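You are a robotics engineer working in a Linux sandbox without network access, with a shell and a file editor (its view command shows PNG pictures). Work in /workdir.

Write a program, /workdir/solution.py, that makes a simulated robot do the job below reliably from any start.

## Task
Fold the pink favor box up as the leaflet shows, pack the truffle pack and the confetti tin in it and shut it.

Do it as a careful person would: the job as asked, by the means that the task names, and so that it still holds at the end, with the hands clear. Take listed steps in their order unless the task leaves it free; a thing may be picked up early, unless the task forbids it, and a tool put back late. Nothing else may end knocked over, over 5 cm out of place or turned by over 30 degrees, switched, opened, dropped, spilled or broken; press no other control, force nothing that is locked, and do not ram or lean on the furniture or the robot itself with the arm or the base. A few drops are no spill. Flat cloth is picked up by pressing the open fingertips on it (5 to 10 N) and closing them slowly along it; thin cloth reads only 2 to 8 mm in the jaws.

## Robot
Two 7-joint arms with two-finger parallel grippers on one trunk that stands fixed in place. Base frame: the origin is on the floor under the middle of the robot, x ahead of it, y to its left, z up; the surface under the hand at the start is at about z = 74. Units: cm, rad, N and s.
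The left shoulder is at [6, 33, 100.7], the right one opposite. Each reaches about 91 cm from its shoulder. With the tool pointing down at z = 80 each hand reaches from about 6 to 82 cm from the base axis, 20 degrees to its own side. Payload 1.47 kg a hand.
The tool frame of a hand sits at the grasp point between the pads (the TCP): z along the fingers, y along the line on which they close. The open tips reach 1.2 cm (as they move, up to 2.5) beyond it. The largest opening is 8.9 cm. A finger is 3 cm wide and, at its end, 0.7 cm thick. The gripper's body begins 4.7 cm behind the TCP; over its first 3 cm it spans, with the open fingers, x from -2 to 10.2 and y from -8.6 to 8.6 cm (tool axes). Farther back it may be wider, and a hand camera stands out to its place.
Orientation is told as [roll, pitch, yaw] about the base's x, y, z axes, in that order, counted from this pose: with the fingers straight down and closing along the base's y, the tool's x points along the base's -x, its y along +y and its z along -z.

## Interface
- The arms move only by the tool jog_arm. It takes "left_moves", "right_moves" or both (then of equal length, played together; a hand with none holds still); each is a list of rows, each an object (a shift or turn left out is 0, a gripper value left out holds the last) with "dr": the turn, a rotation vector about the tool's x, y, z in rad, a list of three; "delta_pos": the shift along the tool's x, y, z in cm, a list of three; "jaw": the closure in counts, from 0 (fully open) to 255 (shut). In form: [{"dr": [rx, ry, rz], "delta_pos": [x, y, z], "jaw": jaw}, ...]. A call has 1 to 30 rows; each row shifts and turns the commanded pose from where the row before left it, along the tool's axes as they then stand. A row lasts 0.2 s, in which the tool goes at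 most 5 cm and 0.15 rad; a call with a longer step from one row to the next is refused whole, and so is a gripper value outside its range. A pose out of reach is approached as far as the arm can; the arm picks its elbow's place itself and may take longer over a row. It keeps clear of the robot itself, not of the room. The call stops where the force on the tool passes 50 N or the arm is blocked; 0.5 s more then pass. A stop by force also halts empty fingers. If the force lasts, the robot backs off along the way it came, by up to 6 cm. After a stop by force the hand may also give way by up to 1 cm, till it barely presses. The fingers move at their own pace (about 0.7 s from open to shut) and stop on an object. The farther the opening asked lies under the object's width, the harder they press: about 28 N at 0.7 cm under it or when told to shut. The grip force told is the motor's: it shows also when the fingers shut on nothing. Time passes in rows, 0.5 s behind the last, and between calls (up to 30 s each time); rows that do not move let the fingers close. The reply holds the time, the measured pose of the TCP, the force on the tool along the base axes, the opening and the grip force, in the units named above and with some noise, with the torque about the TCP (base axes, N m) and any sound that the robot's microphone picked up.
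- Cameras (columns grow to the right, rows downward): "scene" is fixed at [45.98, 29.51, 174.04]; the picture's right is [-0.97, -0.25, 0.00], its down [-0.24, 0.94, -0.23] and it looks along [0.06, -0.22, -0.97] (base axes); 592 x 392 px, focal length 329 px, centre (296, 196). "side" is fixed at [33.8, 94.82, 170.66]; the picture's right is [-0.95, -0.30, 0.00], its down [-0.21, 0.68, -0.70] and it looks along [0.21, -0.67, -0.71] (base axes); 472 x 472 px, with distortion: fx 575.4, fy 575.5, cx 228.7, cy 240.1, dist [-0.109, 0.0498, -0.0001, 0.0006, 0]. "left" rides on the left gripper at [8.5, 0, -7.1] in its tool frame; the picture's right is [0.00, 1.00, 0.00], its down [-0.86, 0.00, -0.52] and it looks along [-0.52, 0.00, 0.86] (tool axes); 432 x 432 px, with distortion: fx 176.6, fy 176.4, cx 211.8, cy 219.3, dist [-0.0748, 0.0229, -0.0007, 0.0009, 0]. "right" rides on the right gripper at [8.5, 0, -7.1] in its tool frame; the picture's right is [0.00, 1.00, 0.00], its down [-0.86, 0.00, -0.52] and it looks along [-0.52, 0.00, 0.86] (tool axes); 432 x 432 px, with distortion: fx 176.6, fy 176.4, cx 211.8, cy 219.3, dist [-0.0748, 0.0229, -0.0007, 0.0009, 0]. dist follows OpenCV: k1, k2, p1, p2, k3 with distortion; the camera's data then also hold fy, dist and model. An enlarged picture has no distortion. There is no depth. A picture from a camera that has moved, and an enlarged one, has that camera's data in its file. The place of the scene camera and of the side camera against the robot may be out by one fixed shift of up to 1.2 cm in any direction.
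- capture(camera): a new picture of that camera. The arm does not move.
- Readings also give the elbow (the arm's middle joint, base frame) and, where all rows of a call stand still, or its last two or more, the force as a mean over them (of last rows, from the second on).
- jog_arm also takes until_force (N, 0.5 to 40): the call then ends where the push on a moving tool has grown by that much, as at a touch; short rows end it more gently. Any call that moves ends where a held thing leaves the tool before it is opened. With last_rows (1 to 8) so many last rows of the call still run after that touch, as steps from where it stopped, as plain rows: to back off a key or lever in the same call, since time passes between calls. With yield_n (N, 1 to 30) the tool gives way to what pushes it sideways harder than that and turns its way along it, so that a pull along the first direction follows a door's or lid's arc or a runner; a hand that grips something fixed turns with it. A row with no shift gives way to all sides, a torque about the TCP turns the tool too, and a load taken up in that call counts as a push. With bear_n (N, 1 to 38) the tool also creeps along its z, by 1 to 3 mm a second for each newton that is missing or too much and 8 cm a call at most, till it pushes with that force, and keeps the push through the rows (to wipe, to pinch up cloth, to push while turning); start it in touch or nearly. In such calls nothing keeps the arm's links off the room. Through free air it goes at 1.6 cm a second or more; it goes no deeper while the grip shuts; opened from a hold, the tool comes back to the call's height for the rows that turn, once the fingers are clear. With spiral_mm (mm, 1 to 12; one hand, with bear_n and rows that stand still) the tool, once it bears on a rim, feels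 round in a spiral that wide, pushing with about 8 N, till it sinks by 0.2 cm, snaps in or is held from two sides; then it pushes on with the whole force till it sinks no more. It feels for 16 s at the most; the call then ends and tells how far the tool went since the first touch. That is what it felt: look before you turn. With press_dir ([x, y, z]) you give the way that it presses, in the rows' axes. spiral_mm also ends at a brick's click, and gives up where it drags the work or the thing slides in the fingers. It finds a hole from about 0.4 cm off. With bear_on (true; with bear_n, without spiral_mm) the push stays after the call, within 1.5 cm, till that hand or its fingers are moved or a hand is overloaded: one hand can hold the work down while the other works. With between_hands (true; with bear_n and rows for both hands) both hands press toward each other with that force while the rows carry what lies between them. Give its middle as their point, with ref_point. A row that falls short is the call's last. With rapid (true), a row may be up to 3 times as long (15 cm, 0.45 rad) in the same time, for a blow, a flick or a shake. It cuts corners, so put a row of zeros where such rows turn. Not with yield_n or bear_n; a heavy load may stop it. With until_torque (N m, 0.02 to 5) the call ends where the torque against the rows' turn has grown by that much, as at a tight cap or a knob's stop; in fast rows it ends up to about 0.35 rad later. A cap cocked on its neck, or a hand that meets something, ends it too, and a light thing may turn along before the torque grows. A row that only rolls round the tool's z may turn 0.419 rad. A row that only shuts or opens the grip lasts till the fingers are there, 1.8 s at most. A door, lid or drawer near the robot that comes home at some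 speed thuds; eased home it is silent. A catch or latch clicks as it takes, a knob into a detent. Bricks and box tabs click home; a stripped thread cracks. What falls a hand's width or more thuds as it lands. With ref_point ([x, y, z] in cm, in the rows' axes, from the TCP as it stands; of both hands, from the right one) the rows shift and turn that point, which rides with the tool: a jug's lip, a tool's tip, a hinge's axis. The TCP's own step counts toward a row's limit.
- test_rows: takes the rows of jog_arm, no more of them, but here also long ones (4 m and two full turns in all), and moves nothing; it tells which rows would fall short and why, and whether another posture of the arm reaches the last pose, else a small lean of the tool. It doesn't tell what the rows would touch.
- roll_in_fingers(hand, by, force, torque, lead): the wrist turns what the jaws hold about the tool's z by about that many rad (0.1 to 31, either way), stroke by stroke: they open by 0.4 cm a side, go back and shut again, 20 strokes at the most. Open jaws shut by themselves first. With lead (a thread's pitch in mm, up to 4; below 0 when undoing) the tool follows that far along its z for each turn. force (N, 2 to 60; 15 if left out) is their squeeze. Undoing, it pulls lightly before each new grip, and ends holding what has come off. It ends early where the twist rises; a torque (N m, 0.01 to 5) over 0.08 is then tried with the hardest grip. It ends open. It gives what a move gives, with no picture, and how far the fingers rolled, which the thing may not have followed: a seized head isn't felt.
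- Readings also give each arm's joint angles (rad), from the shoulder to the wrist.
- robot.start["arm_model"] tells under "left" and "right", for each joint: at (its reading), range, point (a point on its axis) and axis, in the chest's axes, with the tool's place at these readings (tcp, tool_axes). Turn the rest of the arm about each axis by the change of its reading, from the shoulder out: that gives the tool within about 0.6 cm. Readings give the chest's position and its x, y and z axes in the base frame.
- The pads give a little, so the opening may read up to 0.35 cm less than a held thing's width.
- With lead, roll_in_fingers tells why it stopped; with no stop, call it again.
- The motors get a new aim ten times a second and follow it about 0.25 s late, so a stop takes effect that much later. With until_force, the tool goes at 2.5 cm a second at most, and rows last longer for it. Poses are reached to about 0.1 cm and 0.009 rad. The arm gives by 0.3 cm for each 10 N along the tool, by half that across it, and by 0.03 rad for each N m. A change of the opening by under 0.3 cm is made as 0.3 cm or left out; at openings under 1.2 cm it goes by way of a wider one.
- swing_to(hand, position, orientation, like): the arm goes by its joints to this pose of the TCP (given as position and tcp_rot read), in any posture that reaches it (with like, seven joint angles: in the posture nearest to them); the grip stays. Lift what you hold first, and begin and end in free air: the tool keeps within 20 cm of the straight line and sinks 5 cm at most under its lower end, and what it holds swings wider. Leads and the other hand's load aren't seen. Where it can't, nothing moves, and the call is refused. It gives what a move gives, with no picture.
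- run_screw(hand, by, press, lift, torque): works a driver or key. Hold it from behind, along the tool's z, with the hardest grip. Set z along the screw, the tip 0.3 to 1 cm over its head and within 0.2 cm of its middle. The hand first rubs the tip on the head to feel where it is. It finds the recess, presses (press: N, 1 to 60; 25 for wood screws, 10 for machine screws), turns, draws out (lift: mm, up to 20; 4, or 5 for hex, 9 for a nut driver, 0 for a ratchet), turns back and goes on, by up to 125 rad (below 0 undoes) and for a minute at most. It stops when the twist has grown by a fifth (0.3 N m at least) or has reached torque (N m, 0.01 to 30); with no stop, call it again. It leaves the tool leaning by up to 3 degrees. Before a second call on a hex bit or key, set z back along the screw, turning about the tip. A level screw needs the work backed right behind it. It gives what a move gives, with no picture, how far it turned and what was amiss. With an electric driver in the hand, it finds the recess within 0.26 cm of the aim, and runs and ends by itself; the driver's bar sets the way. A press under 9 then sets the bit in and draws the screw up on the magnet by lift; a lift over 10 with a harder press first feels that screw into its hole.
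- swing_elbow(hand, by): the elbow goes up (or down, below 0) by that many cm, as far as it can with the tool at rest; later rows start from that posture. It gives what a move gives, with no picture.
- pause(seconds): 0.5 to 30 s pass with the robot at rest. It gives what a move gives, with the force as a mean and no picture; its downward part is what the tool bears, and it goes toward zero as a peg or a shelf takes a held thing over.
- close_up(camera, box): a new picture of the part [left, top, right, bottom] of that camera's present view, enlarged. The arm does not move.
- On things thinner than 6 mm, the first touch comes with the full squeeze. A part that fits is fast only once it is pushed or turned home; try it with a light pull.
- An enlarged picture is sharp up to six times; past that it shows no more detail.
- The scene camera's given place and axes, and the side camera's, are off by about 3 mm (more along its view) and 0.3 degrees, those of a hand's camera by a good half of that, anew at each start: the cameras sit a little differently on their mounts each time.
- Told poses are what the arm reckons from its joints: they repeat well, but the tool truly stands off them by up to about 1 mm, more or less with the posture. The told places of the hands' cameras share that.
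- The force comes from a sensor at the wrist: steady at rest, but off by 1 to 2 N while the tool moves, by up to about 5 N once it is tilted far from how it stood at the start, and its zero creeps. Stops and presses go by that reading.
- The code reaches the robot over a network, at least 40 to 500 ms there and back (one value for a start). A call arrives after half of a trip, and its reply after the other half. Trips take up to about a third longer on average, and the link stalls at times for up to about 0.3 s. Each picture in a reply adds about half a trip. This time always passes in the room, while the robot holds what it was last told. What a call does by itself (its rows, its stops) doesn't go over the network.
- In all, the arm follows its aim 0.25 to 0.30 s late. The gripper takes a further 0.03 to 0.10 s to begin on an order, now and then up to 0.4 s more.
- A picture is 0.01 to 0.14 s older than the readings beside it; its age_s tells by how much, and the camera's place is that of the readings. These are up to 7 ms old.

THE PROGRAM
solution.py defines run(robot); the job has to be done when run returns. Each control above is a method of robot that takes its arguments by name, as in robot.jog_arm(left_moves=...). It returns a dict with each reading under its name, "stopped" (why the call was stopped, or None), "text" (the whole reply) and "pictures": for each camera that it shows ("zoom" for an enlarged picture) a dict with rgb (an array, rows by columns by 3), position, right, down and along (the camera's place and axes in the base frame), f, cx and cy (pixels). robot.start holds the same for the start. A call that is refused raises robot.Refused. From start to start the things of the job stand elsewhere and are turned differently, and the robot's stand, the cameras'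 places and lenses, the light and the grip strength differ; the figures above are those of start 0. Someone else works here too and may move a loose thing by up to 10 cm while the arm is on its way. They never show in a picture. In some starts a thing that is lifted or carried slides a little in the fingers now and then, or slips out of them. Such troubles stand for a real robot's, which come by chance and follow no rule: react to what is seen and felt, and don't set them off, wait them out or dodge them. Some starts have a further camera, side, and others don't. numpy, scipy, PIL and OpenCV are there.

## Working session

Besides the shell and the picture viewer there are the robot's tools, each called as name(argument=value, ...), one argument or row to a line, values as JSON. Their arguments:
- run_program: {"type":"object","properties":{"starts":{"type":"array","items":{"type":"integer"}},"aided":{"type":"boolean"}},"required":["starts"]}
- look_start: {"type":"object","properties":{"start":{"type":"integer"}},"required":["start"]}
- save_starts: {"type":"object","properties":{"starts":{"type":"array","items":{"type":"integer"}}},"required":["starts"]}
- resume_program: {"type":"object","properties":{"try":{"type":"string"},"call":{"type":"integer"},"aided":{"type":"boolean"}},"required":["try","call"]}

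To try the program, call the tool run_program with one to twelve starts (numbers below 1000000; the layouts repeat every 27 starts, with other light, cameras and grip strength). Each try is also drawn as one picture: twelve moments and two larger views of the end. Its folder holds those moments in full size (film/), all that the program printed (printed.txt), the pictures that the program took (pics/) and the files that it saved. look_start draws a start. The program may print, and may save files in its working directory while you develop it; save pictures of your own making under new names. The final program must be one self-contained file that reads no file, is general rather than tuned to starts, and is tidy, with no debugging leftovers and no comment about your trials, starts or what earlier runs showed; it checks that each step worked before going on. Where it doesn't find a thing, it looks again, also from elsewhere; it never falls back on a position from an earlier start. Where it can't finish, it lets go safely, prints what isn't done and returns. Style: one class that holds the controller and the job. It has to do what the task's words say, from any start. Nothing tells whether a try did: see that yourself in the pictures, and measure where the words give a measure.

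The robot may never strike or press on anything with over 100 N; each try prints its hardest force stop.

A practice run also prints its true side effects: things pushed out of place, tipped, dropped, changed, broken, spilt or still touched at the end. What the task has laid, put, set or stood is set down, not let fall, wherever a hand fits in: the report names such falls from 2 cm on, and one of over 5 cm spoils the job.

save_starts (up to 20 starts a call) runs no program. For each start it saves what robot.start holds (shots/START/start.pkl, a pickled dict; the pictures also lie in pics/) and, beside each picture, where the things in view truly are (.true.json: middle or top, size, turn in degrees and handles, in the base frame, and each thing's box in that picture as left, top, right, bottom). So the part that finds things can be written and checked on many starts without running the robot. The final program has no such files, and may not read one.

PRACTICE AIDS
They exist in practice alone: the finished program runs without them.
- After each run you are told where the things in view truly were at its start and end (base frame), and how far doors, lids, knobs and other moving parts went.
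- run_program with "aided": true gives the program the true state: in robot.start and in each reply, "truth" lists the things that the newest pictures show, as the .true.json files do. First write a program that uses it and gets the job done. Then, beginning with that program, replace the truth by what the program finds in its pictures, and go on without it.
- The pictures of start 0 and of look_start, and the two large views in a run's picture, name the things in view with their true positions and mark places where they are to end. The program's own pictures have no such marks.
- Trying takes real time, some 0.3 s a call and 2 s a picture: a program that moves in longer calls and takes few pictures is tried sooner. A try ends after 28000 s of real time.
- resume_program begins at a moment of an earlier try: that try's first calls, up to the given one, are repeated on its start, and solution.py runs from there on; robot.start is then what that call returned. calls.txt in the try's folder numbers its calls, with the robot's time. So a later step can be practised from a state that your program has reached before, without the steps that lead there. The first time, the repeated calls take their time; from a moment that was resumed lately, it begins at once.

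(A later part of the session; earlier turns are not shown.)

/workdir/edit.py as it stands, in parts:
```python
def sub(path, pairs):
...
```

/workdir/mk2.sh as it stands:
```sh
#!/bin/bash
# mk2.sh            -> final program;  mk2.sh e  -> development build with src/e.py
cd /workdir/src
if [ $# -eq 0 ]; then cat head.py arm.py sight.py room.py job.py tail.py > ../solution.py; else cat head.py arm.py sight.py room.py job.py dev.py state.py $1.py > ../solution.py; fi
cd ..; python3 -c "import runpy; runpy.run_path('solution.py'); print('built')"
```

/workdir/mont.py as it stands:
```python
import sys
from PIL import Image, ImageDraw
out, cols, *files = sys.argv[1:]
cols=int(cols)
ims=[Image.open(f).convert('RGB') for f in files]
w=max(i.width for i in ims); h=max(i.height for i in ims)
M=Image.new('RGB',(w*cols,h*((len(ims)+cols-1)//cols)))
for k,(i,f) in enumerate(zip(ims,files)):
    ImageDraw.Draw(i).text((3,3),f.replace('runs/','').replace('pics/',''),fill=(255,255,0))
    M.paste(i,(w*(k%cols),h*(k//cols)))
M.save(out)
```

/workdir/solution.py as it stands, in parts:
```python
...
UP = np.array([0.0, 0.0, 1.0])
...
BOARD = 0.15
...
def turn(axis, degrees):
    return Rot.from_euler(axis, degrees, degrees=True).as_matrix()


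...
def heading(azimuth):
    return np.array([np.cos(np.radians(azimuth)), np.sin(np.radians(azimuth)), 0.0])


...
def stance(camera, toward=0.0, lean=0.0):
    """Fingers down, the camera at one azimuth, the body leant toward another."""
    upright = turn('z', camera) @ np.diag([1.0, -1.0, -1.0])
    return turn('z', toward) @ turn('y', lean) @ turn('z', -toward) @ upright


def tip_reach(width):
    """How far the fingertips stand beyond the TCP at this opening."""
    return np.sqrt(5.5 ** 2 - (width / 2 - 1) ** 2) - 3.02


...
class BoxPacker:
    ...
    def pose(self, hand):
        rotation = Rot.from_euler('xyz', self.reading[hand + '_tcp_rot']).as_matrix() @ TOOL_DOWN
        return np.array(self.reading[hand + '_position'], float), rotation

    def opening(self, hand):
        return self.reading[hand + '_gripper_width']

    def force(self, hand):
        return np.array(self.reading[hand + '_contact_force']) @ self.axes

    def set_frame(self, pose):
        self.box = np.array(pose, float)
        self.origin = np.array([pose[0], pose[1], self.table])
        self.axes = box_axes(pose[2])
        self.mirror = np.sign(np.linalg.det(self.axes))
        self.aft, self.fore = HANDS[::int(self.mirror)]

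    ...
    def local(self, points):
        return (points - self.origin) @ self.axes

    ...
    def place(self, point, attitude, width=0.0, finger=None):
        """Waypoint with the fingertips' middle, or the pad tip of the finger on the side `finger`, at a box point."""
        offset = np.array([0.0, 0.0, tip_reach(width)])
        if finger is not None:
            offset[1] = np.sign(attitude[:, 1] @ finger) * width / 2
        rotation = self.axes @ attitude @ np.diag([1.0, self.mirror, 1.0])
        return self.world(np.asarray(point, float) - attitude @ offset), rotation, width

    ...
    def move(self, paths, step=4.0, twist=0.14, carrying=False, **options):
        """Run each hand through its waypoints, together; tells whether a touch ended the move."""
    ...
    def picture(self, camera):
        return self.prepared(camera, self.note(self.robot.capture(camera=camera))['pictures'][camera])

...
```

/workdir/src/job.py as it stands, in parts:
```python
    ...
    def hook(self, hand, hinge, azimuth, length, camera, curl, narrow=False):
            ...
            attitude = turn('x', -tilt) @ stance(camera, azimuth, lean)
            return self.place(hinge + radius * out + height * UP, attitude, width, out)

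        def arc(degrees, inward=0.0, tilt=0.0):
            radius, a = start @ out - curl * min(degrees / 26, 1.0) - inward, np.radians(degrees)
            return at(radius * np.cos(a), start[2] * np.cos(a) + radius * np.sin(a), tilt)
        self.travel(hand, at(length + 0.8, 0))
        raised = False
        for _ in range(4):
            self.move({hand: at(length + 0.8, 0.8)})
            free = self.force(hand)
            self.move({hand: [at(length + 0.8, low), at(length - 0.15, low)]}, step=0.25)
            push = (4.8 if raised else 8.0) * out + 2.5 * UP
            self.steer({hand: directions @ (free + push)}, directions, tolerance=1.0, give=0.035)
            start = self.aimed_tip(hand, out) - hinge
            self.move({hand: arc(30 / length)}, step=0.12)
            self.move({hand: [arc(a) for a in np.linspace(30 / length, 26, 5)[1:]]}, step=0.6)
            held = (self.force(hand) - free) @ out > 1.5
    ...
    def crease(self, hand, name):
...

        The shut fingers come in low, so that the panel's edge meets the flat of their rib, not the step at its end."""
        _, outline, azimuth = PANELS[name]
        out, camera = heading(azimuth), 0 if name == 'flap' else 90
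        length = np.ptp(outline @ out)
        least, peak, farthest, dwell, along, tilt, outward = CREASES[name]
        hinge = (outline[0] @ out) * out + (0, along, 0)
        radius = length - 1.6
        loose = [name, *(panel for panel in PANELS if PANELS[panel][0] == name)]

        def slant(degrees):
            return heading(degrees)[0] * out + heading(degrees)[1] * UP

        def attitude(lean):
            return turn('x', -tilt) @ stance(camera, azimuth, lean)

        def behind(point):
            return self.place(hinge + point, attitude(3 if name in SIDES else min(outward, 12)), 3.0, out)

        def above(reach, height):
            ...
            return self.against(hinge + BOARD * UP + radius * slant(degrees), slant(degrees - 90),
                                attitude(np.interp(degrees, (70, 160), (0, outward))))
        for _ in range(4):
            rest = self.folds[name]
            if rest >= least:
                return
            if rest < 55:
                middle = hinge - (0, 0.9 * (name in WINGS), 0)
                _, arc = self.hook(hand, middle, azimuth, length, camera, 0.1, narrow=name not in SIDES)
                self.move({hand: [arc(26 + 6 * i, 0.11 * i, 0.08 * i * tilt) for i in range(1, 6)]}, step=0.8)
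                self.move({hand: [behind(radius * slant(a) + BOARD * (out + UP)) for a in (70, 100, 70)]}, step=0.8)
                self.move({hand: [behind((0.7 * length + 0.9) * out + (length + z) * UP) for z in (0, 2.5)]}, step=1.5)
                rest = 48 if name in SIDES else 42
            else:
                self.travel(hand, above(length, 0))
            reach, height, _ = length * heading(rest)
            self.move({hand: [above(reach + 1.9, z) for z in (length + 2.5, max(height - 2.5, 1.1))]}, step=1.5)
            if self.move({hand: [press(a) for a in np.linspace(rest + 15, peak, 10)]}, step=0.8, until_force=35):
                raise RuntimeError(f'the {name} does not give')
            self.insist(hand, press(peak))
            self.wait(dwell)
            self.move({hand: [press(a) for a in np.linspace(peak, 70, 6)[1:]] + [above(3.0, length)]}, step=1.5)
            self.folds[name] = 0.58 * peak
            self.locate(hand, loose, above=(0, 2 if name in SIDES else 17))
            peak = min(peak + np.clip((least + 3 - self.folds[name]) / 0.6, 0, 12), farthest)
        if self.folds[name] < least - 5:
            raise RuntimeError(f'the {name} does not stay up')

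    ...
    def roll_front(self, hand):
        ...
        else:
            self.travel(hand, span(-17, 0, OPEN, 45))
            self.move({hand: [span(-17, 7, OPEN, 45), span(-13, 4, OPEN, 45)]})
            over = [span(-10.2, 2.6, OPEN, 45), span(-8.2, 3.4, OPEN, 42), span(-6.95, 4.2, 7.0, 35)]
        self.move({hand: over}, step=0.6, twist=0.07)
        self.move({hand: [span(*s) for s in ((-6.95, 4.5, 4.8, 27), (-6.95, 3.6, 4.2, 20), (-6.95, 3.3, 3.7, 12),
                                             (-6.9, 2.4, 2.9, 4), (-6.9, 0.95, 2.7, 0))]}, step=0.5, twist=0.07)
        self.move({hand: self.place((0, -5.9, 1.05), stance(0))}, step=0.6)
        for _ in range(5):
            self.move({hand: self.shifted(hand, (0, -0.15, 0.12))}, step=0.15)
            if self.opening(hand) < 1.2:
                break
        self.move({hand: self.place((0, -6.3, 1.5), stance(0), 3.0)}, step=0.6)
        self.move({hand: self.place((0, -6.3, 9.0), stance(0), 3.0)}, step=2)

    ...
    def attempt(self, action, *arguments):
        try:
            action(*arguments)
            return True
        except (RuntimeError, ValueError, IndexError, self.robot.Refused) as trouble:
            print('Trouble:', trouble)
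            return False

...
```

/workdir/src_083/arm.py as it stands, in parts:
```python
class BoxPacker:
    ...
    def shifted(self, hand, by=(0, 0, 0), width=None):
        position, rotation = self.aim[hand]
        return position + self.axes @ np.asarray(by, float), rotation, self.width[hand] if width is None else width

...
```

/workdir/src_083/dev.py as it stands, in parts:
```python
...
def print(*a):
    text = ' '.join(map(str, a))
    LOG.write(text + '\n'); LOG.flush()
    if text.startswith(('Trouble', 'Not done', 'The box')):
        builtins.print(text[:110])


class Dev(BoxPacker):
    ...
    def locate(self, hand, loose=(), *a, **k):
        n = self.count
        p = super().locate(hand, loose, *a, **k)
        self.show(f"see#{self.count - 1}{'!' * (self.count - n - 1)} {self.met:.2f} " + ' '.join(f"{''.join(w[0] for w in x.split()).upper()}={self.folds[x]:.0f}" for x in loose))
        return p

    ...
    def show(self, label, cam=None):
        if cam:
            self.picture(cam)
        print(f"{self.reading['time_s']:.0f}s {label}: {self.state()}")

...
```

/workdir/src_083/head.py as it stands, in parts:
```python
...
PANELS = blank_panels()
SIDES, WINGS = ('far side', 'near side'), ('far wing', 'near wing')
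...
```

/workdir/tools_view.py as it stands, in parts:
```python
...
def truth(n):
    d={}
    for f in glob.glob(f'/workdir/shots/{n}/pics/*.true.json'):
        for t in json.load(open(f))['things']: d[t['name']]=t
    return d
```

View /workdir/tmp/a.png

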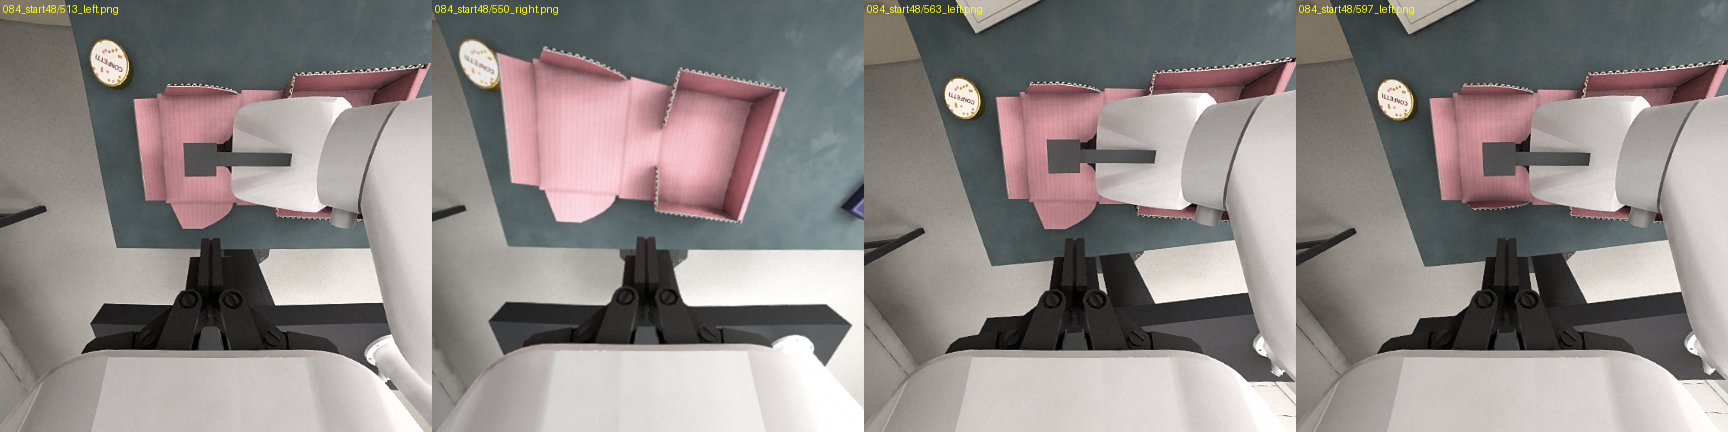

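```bash
cd /workdir; cat > src/g.py <<'EOF'


def run(robot):
    j = Dev(robot)
    hand, out, length, tilt = 'left', heading(180), 4.93, 30
    r = j.pose(hand)[1] @ stance(90, 180, 8).T
    yaw = np.degrees(np.arctan2(r[1, 0], r[0, 0]))
    j.picture(hand)
    lid = j.truth['pink favor box lid']['centre']
    j.set_frame((*(np.array(lid[:2]) - 18.49 * heading(yaw + 90)[:2]), yaw))
    j.show(f'start {j.box}')
    hinge = np.array([-8.17, 20.4, 0])
    start = 4.6 * out - 0.2 * UP

    def tell(label):
        p, r = j.pose(hand)
        tip = j.local(p + r @ (0, np.sign(r[:, 1] @ j.axes @ out) * j.opening(hand) / 2, tip_reach(j.opening(hand)))) - hinge
        j.show(f"{label} tip {tip} r {np.hypot(tip[0], tip[2]):.2f} F {j.force(hand)} w {j.opening(hand)} q {np.array(j.reading[hand + '_joint angles'])}", hand)

    def at(radius, height, tilt=0.0):
        return j.place(hinge + radius * out + height * UP, turn('x', -tilt) @ stance(90, 180, 8), j.width[hand], out)

    def arc(degrees, inward=0.0, tilt=0.0):
        radius, a = start @ out - 0.1 - inward, np.radians(degrees)
        return at(radius * np.cos(a), start[2] * np.cos(a) + radius * np.sin(a), tilt)
    offset = j.aim[hand][0] - arc(26)[0]
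    tell('26')
    for i in range(1, 6):
        p, r, w = arc(26 + 6 * i, 0.11 * i, 0.08 * i * tilt)
        j.move({hand: (p + offset, r, w)}, step=0.8)
        tell(str(26 + 6 * i))
    att = turn('x', -tilt) @ stance(90, 180, 9)
    for a in (70, 85, 100):
        point = 3.33 * (heading(a)[0] * out + heading(a)[1] * UP) + BOARD * (out + UP)
        j.move({hand: j.place(hinge + (0, 0.9, 0) + point, att, 3.0, out)}, step=0.8)
        tell(f'behind {a}')
EOF
./mk2.sh g
```

```text
built
```

resume_program(
  try="084_start48",
  call=481,
  aided=true,
)

```text
start 48: the program ran to its end; ended at 1039 s after 18 calls; force stops 0; side effects: favor lid is still touched; picture: runs/085_start48/film.png
truly, at the start (base frame, cm): pink favor box middle [59.7, -9.5, 74.1], turned 4.0 degrees; truffle pack middle [51.0, -34.3, 74.9], turned -26.0 degrees; pink favor box inside top [59.6, -9.4, 74.3], turned 4.0 degrees; confetti tin middle [56.1, 27.1, 74.9], turned 65.0 degrees; pink favor box left lid wing middle [48.0, 8.5, 74.1], turned to 0.0 degrees (shut 90.0, open 0.0); pink favor box lid flap middle [57.6, 17.4, 74.1], turned to -0.0 degrees (shut 90.0, open 0.0); pink favor box left front ear middle [48.9, -19.6, 74.1], turned to -0.0 degrees (shut 90.0, open 0.0); pink favor box lid middle [58.3, 8.9, 74.1], turned to -0.0 degrees (shut 90.0, open 0.0); pink favor box left back ear middle [47.5, -1.2, 74.1], turned to 0.0 degrees (shut 90.0, open 0.0); pink favor box left side middle [48.2, -10.4, 74.1], turned to -0.0 degrees (shut 90.0, open 0.0); pink favor box back wall middle [58.9, 0.0, 74.1], turned to -0.0 degrees (shut 90.0, open 0.0); pink favor box front wall middle [60.4, -19.0, 74.1], turned to -0.0 degrees (shut 90.0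, open 0.0); pink favor box wall top middle [60.6, -22.2, 74.1], turned to -0.0 degrees (shut 90.0, open 0.0); pink favor box inner wall middle [60.8, -25.3, 74.1], turned to -0.0 degrees (shut 90.0, open 0.0); pink favor box right lid wing middle [68.5, 10.0, 74.1], turned to 0.0 degrees (shut 90.0, open 0.0); coupe glass middle [54.1, -46.7, 78.4], turned -90.0 degrees
truly, at the end (base frame, cm): pink favor box middle [55.8, -0.8, 75.2], turned -3.0 degrees; truffle pack middle [51.0, -34.3, 74.9], turned -26.0 degrees; pink favor box inside top [55.8, -0.6, 75.3], turned -3.0 degrees; confetti tin middle [67.1, 29.9, 74.9], turned 64.0 degrees; pink favor box lid middle [56.6, 17.7, 74.1], turned to 0.0 degrees (shut 90.0, open 0.0); pink favor box back wall middle [56.2, 8.7, 74.1], turned to 9.3 degrees (shut 90.0, open 0.0); pink favor box left lid wing middle [46.4, 18.4, 74.7], turned to 16.2 degrees (shut 90.0, open 0.0); pink favor box lid flap middle [56.9, 24.7, 76.4], turned to 67.6 degrees (shut 90.0, open 0.0); pink favor box right lid wing middle [64.6, 17.6, 76.2], turned to 94.6 degrees (shut 90.0, open 0.0); pink favor box left back ear middle [50.3, 6.5, 77.0], turned to 83.0 degrees (shut 90.0, open 0.0); pink favor box right back ear middle [61.8, 6.0, 77.0], turned to 83.3 degrees (shut 90.0, open 0.0); pink favor box left side middle [47.1, 0.1, 78.1], turned to 89.0 degrees (shut 90.0, open 0.0); pink favor box right side middle [64.5, -0.7, 78.1], turned to 89.1 degrees (shut 90.0, open 0.0); pink favor box inner wall middle [55.5, -6.2, 79.2], turned to 99.0 degrees (shut 90.0, open 0.0); pink favor box wall top middle [55.5, -6.1, 81.9], turned to 80.1 degrees (shut 90.0, open 0.0); pink favor box front wall middle [55.5, -6.9, 79.1],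 turned to 89.6 degrees (shut 90.0, open 0.0)
truly, parts that move: pink favor box left lid wing turns from 90 (shut) to 0 (open) degrees: 0 at the start, 0 to 38.4 on the way, 16.2 at the end; pink favor box lid flap turns from 90 (shut) to 0 (open) degrees: -0 at the start, -0 to 120.1 on the way, 67.6 at the end; pink favor box left front ear turns from 90 (shut) to 0 (open) degrees: -0 at the start, -66 to 144.3 on the way, 89.6 at the end; pink favor box lid turns from 90 (shut) to 0 (open) degrees: -0 at the start, -3 to 10.8 on the way, 0 at the end; pink favor box left back ear turns from 90 (shut) to 0 (open) degrees: 0 at the start, -66 to 145.8 on the way, 83 at the end; pink favor box left side turns from 90 (shut) to 0 (open) degrees: -0 at the start, -0 to 157 on the way, 89 at the end; pink favor box back wall turns from 90 (shut) to 0 (open) degrees: -0 at the start, -0.4 to 85.2 on the way, 9.3 at the end; pink favor box front wall turns from 90 (shut) to 0 (open) degrees: -0 at the start, -0 to 90.4 on the way, 89.6 at the end
```

```bash
cd /workdir; cut -c1-230 runs/085_start48/log.txt; python3 mont.py tmp/a.png 4 $(ls runs/085_start48/pics/*left.png | tail -9 | head -8)
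```

```text
1024s start [55.86 -0.49  0.51]: bw=8 fw=90 iw=99 lbe=83 llw=21 ls=89 lf=68 rbe=83 rlw=95 rs=89 wt=80 err [-0.04  0.01 -0.49] tilt 8
1024s 26 tip [-4.45 -0.08  1.82] r 4.81 F [-5.51 -1.35 -1.3 ] w 4.39 q [ 0.27  0.11  0.06  2.57 -0.15  0.35  2.05]:  err [-0.04  0.01 -0.49] tilt 8
1026s 32 tip [-4.27 -0.07  2.15] r 4.78 F [-9.62 -1.82  1.6 ] w 4.49 q [ 0.24  0.1   0.08  2.58 -0.04  0.32  1.94]: llw=24 err [-0.04  0.01 -0.49] tilt 8
1028s 38 tip [-4.16 -0.04  2.45] r 4.83 F [-12.01  -1.49   2.5 ] w 4.53 q [0.2  0.09 0.11 2.58 0.08 0.33 1.83]: llw=27 err [-0.04  0.01  0.51] tilt 8
1029s 44 tip [-3.91 -0.01  2.81] r 4.81 F [-13.6   -0.48   4.5 ] w 4.55 q [0.17 0.09 0.13 2.58 0.2  0.33 1.72]: llw=30 err [-0.04  0.01  0.51] tilt 8
1031s 50 tip [-3.57  0.01  3.18] r 4.78 F [-16.09   0.94   8.5 ] w 4.55 q [0.14 0.08 0.15 2.57 0.31 0.34 1.6 ]: llw=35 err [-0.04  0.01  0.51] tilt 9
1033s 56 tip [-3.39  0.04  3.4 ] r 4.80 F [-19.29   1.67  11.  ] w 4.65 q [0.11 0.09 0.18 2.56 0.43 0.36 1.49]: llw=38 err [-0.04  0.01  0.51] tilt 9
1035s behind 70 tip [-0.83  0.89  3.6 ] r 3.70 F [-0.11 -1.   -0.6 ] w 2.99 q [-0.1   0.14  0.23  2.5   1.11  0.52  0.76]: bw=9 llw=16 err [0.06 0.31 3.51] tilt 9
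1036s behind 85 tip [0.01 0.92 3.71] r 3.71 F [-0.51 -0.6  -0.1 ] w 2.99 q [-0.1   0.16  0.22  2.47  1.08  0.52  0.78]:  err [0.06 0.31 3.51] tilt 9
1038s behind 100 tip [0.86 0.92 3.66] r 3.76 F [-0.2 -0.4 -0.2] w 2.99 q [-0.1   0.18  0.22  2.44  1.07  0.53  0.79]:  err [0.06 0.31 3.51] tilt 9
```

View /workdir/tmp/a.png

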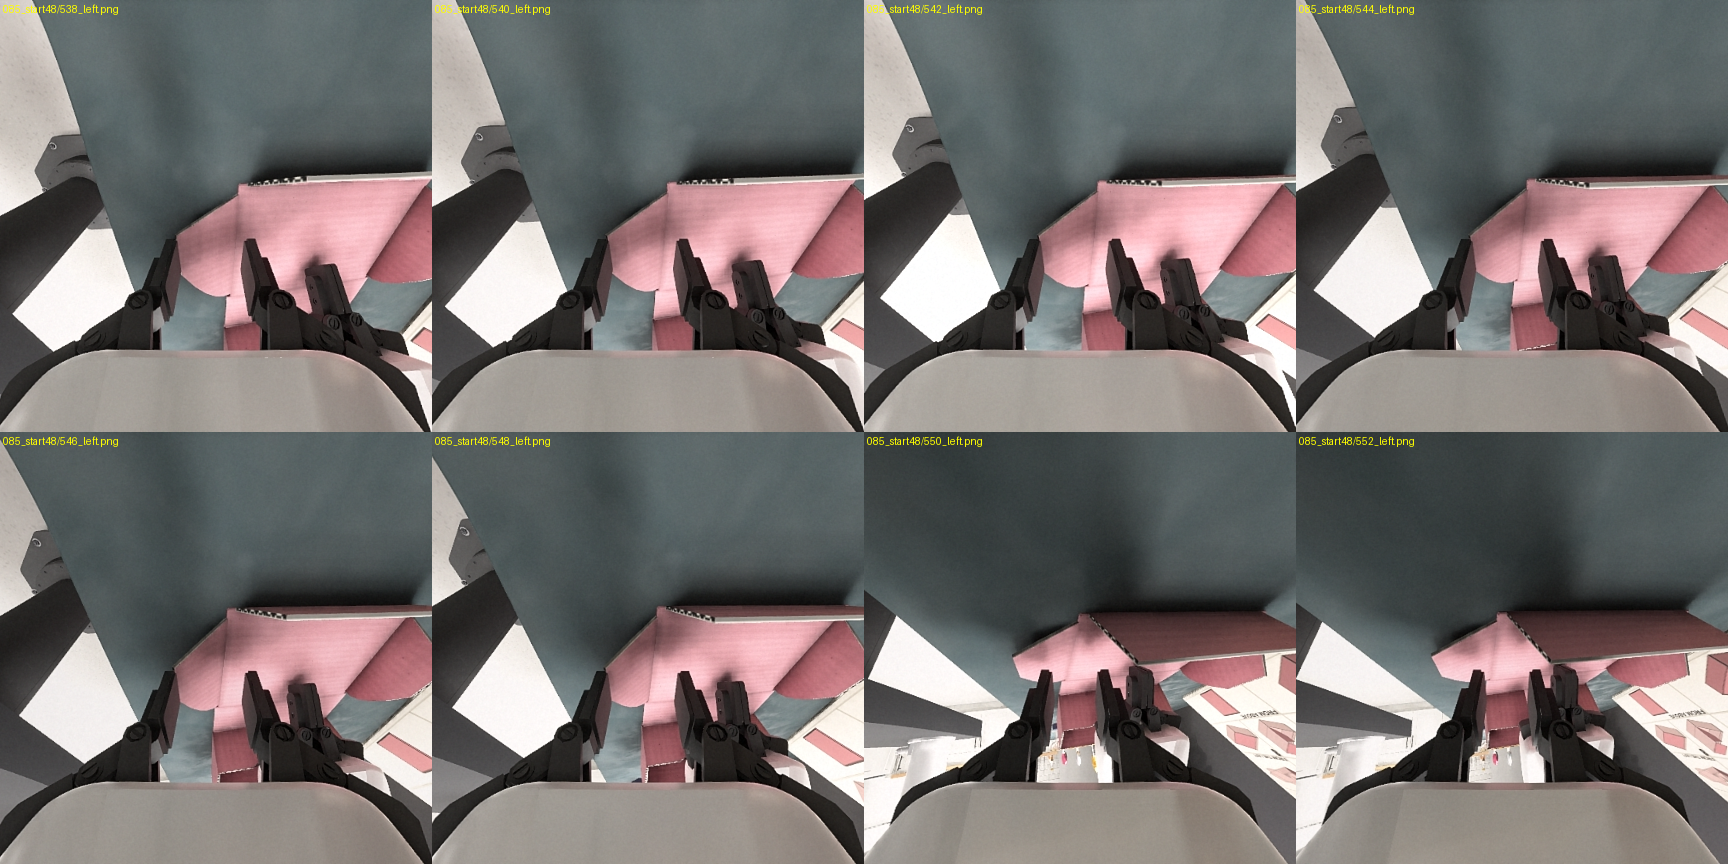

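```bash
cd /workdir && python3 - <<'EOF'
import glob,json,numpy as np
for f in sorted(glob.glob('runs/06[5]_*/joints.txt')+glob.glob('runs/07[679]_*/joints.txt')+glob.glob('runs/082_*/joints.txt')):
    L=[l.split(' ',2) for l in open(f)]; out=[]
    for a,b in zip(L,L[1:]):
        if a[1].startswith('hook<crease') and (b[1].startswith('crease') or b[1].startswith('logged<crease')) or a[1].startswith('logged<hook') and b[1].startswith('logged<crease'):
            A,B=json.loads(a[2]),json.loads(b[2]); k=2 if abs(B[2][2])<abs(B[3][2]) else 3
            out.append(f"{np.linalg.norm(A[k]):.1f}>{np.linalg.norm(B[k]):.1f}")
    print(f[5:17],' '.join(out))
EOF
```

```text
065_start15/ 7.1>6.4 4.6>6.2 5.8>3.0 5.9>4.5 5.7>4.4
065_start16/ 6.7>4.9 4.7>4.5 5.6>3.2 0.5>1.3 5.3>4.0 5.3>4.2
065_start18/ 7.3>5.6 5.5>4.8 5.3>3.4 5.6>3.9 5.5>3.7
065_start19/ 7.0>6.3 4.8>4.1 7.6>3.6 6.1>4.4 5.9>4.0
065_start22/ 6.5>5.6 5.1>4.7 5.5>4.1 6.4>3.9 5.4>4.2
065_start23/ 7.0>7.3 5.7>6.3 5.6>3.4 7.0>5.2 4.8>4.3
076_start26/ 6.5>7.6 6.0>7.3
077_start44/ 7.1>5.1 5.6>4.5
079_start2/j 
082_start98/ 5.3>3.3 5.4>5.7 1.6>1.9
```

```bash
cd /workdir && python3 - <<'EOF'
from edit import sub
sub('src/job.py', [("""The shut fingers come in low, so that the panel's edge meets the flat of their rib, not the step at its end.\"\"\"""",
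"""An edge that jams on the very tip of the lifting finger is let go and taken anew. To press, the shut fingers
        come in low, so that the edge meets the flat of their rib, not the step at its end.\"\"\""""),
("""        loose = [name, *(panel for panel in PANELS if PANELS[panel][0] == name)]

        def slant""", """        loose = [name, *(panel for panel in PANELS if PANELS[panel][0] == name)]
        check = partial(self.locate, hand, loose, above=(0, 2 if name in SIDES else 17))

        def slant"""),
("""        for _ in range(4):
            rest = self.folds[name]""", """        for _ in range(5):
            rest = self.folds[name]"""),
("""                _, arc = self.hook(hand, middle,""", """                at, arc = self.hook(hand, middle,"""),
("""0.08 * i * tilt) for i in range(1, 6)]}, step=0.8)
""", """0.08 * i * tilt) for i in range(1, 6)]}, step=0.8)
                if np.linalg.norm(self.force(hand)) > 12:
                    self.move({hand: at(length + 0.8, 0.7 * length)}, step=0.5)
                    check()
                    continue
"""),
("""            self.locate(hand, loose, above=(0, 2 if name in SIDES else 17))
            peak""", """            check()
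            peak""")])
EOF
cat > src/g.py <<'EOF'


def run(robot):
    j = Dev(robot)
    hand, out, length = 'left', heading(180), 4.93
    j.set_frame((55.86, -0.49, 0.51)); j.edge = 38.4
    j.folds.update({n: 90.0 for n in PANELS if 'front' in n or 'ear' in n.split() or n in (*SIDES, 'rim', 'inner', 'far wing')}, base=8.0, flap=66.0)
    j.touch['right'] = j.shifted('right', 0.3 * UP)
    hinge, start, hook = np.array([-8.17, 20.4, 0]), 4.6 * out - 0.2 * UP, j.hook

    def at(radius, height, tilt=0.0):
        return j.place(hinge + radius * out + height * UP, turn('x', -tilt) @ stance(90, 180, 8), j.width[hand], out)

    def arc0(degrees, inward=0.0, tilt=0.0):
        radius, a = start @ out - 0.1 - inward, np.radians(degrees)
        return at(radius * np.cos(a), start[2] * np.cos(a) + radius * np.sin(a), tilt)
    offset = j.aim[hand][0] - arc0(26)[0]

    def first(*a, **k):
        j.hook = hook
        return at, lambda *b: (arc0(*b)[0] + offset, *arc0(*b)[1:])
    j.hook = first
    j.attempt(j.crease, hand, 'near wing')
EOF
./mk2.sh g; awk 'length>120' src/job.py
```

```text
built
```

resume_program(
  try="084_start48",
  call=481,
  aided=true,
)

```text
start 48: the program ran to its end; ended at 1109 s after 47 calls; force stops 0; side effects: favor lid is still touched; picture: runs/086_start48/film.png
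truly, at the start (base frame, cm): pink favor box middle [59.7, -9.5, 74.1], turned 4.0 degrees; truffle pack middle [51.0, -34.3, 74.9], turned -26.0 degrees; pink favor box inside top [59.6, -9.4, 74.3], turned 4.0 degrees; confetti tin middle [56.1, 27.1, 74.9], turned 65.0 degrees; pink favor box left lid wing middle [48.0, 8.5, 74.1], turned to 0.0 degrees (shut 90.0, open 0.0); pink favor box lid flap middle [57.6, 17.4, 74.1], turned to -0.0 degrees (shut 90.0, open 0.0); pink favor box left front ear middle [48.9, -19.6, 74.1], turned to -0.0 degrees (shut 90.0, open 0.0); pink favor box lid middle [58.3, 8.9, 74.1], turned to -0.0 degrees (shut 90.0, open 0.0); pink favor box left back ear middle [47.5, -1.2, 74.1], turned to 0.0 degrees (shut 90.0, open 0.0); pink favor box left side middle [48.2, -10.4, 74.1], turned to -0.0 degrees (shut 90.0, open 0.0); pink favor box back wall middle [58.9, 0.0, 74.1], turned to -0.0 degrees (shut 90.0, open 0.0); pink favor box front wall middle [60.4, -19.0, 74.1], turned to -0.0 degrees (shut 90.0, open 0.0); pink favor box wall top middle [60.6, -22.2, 74.1], turned to -0.0 degrees (shut 90.0, open 0.0); pink favor box inner wall middle [60.8, -25.3, 74.1], turned to -0.0 degrees (shut 90.0, open 0.0); pink favor box right lid wing middle [68.5, 10.0, 74.1], turned to 0.0 degrees (shut 90.0, open 0.0); coupe glass middle [54.1, -46.7, 78.4], turned -90.0 degrees
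truly, at the end (base frame, cm): pink favor box middle [55.9, -0.5, 75.1], turned 0.0 degrees; truffle pack middle [51.0, -34.3, 74.9], turned -26.0 degrees; pink favor box inside top [55.9, -0.3, 75.3], turned 0.0 degrees; confetti tin middle [67.1, 29.9, 74.9], turned 64.0 degrees; pink favor box lid middle [56.0, 17.9, 74.1], turned to 0.0 degrees (shut 90.0, open 0.0); pink favor box back wall middle [55.9, 8.9, 74.1], turned to 8.6 degrees (shut 90.0, open 0.0); pink favor box left lid wing middle [47.9, 18.3, 76.3], turned to 93.4 degrees (shut 90.0, open 0.0); pink favor box right lid wing middle [64.0, 18.2, 76.2], turned to 94.6 degrees (shut 90.0, open 0.0); pink favor box left back ear middle [50.1, 6.5, 77.0], turned to 83.0 degrees (shut 90.0, open 0.0); pink favor box right back ear middle [61.7, 6.5, 77.0], turned to 83.3 degrees (shut 90.0, open 0.0); pink favor box lid flap middle [56.0, 25.0, 76.4], turned to 67.7 degrees (shut 90.0, open 0.0); pink favor box left side middle [47.2, -0.1, 78.0], turned to 89.0 degrees (shut 90.0, open 0.0); pink favor box right side middle [64.6, -0.1, 78.0], turned to 89.1 degrees (shut 90.0, open 0.0); pink favor box inner wall middle [55.9, -6.0, 79.0], turned to 99.0 degrees (shut 90.0, open 0.0); pink favor box wall top middle [55.9, -5.9, 81.8], turned to 80.2 degrees (shut 90.0, open 0.0); pink favor box front wall middle [55.9, -6.7, 79.0], turned to 89.6 degrees (shut 90.0, open 0.0)
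truly, parts that move: pink favor box left lid wing turns from 90 (shut) to 0 (open) degrees: 0 at the start, 0 to 155.9 on the way, 93.4 at the end; pink favor box lid flap turns from 90 (shut) to 0 (open) degrees: -0 at the start, -0 to 67.7 on the way, 67.7 at the end; pink favor box left front ear turns from 90 (shut) to 0 (open) degrees: -0 at the start, -0 to -0 on the way, -0 at the end; pink favor box lid turns from 90 (shut) to 0 (open) degrees: -0 at the start, -0 to -0 on the way, 0 at the end; pink favor box left back ear turns from 90 (shut) to 0 (open) degrees: 0 at the start, 0 to 83.1 on the way, 83 at the end; pink favor box left side turns from 90 (shut) to 0 (open) degrees: -0 at the start, -0 to 89 on the way, 89 at the end; pink favor box back wall turns from 90 (shut) to 0 (open) degrees: -0 at the start, -0 to 8.6 on the way, 8.6 at the end; pink favor box front wall turns from 90 (shut) to 0 (open) degrees: -0 at the start, -0 to 89.6 on the way, 89.6 at the end
```

```bash
cd /workdir && cut -c1-160 runs/086_start48/log.txt; ./mk2.sh && diff runs/084_start48/solution.py solution.py; awk 'length>120' solution.py; rm -rf src_087 && cp -r src src_087
```

```text
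1038s see#0 0.70 NW=18: bw=9 fw=90 iw=99 lbe=83 llw=15 ls=89 lf=68 rbe=83 rlw=95 rs=89 wt=80 err [-0.    0.13  0.13] tilt 9
1089s peak F [-0. -1.  3.]: llw=156 err [-0.    0.13  0.13] tilt 9
1108s see#2 0.70 NW=90: llw=93 err [0.01 0.14 0.14] tilt 9
built
1010c1010,1011
<         The shut fingers come in low, so that the panel's edge meets the flat of their rib, not the step at its end."""
---
>         An edge that jams on the very tip of the lifting finger is let go and taken anew. To press, the shut fingers
>         come in low, so that the edge meets the flat of their rib, not the step at its end."""
1017a1019
>         check = partial(self.locate, hand, loose, above=(0, 2 if name in SIDES else 17))
1034c1036
<         for _ in range(4):
---
>         for _ in range(5):
1040c1042
<                 _, arc = self.hook(hand, middle, azimuth, length, camera, 0.1, narrow=name not in SIDES)
---
>                 at, arc = self.hook(hand, middle, azimuth, length, camera, 0.1, narrow=name not in SIDES)
1041a1044,1047
>                 if np.linalg.norm(self.force(hand)) > 12:
>                     self.move({hand: at(length + 0.8, 0.7 * length)}, step=0.5)
>                     check()
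>                     continue
1055c1061
<             self.locate(hand, loose, above=(0, 2 if name in SIDES else 17))
---
>             check()
```

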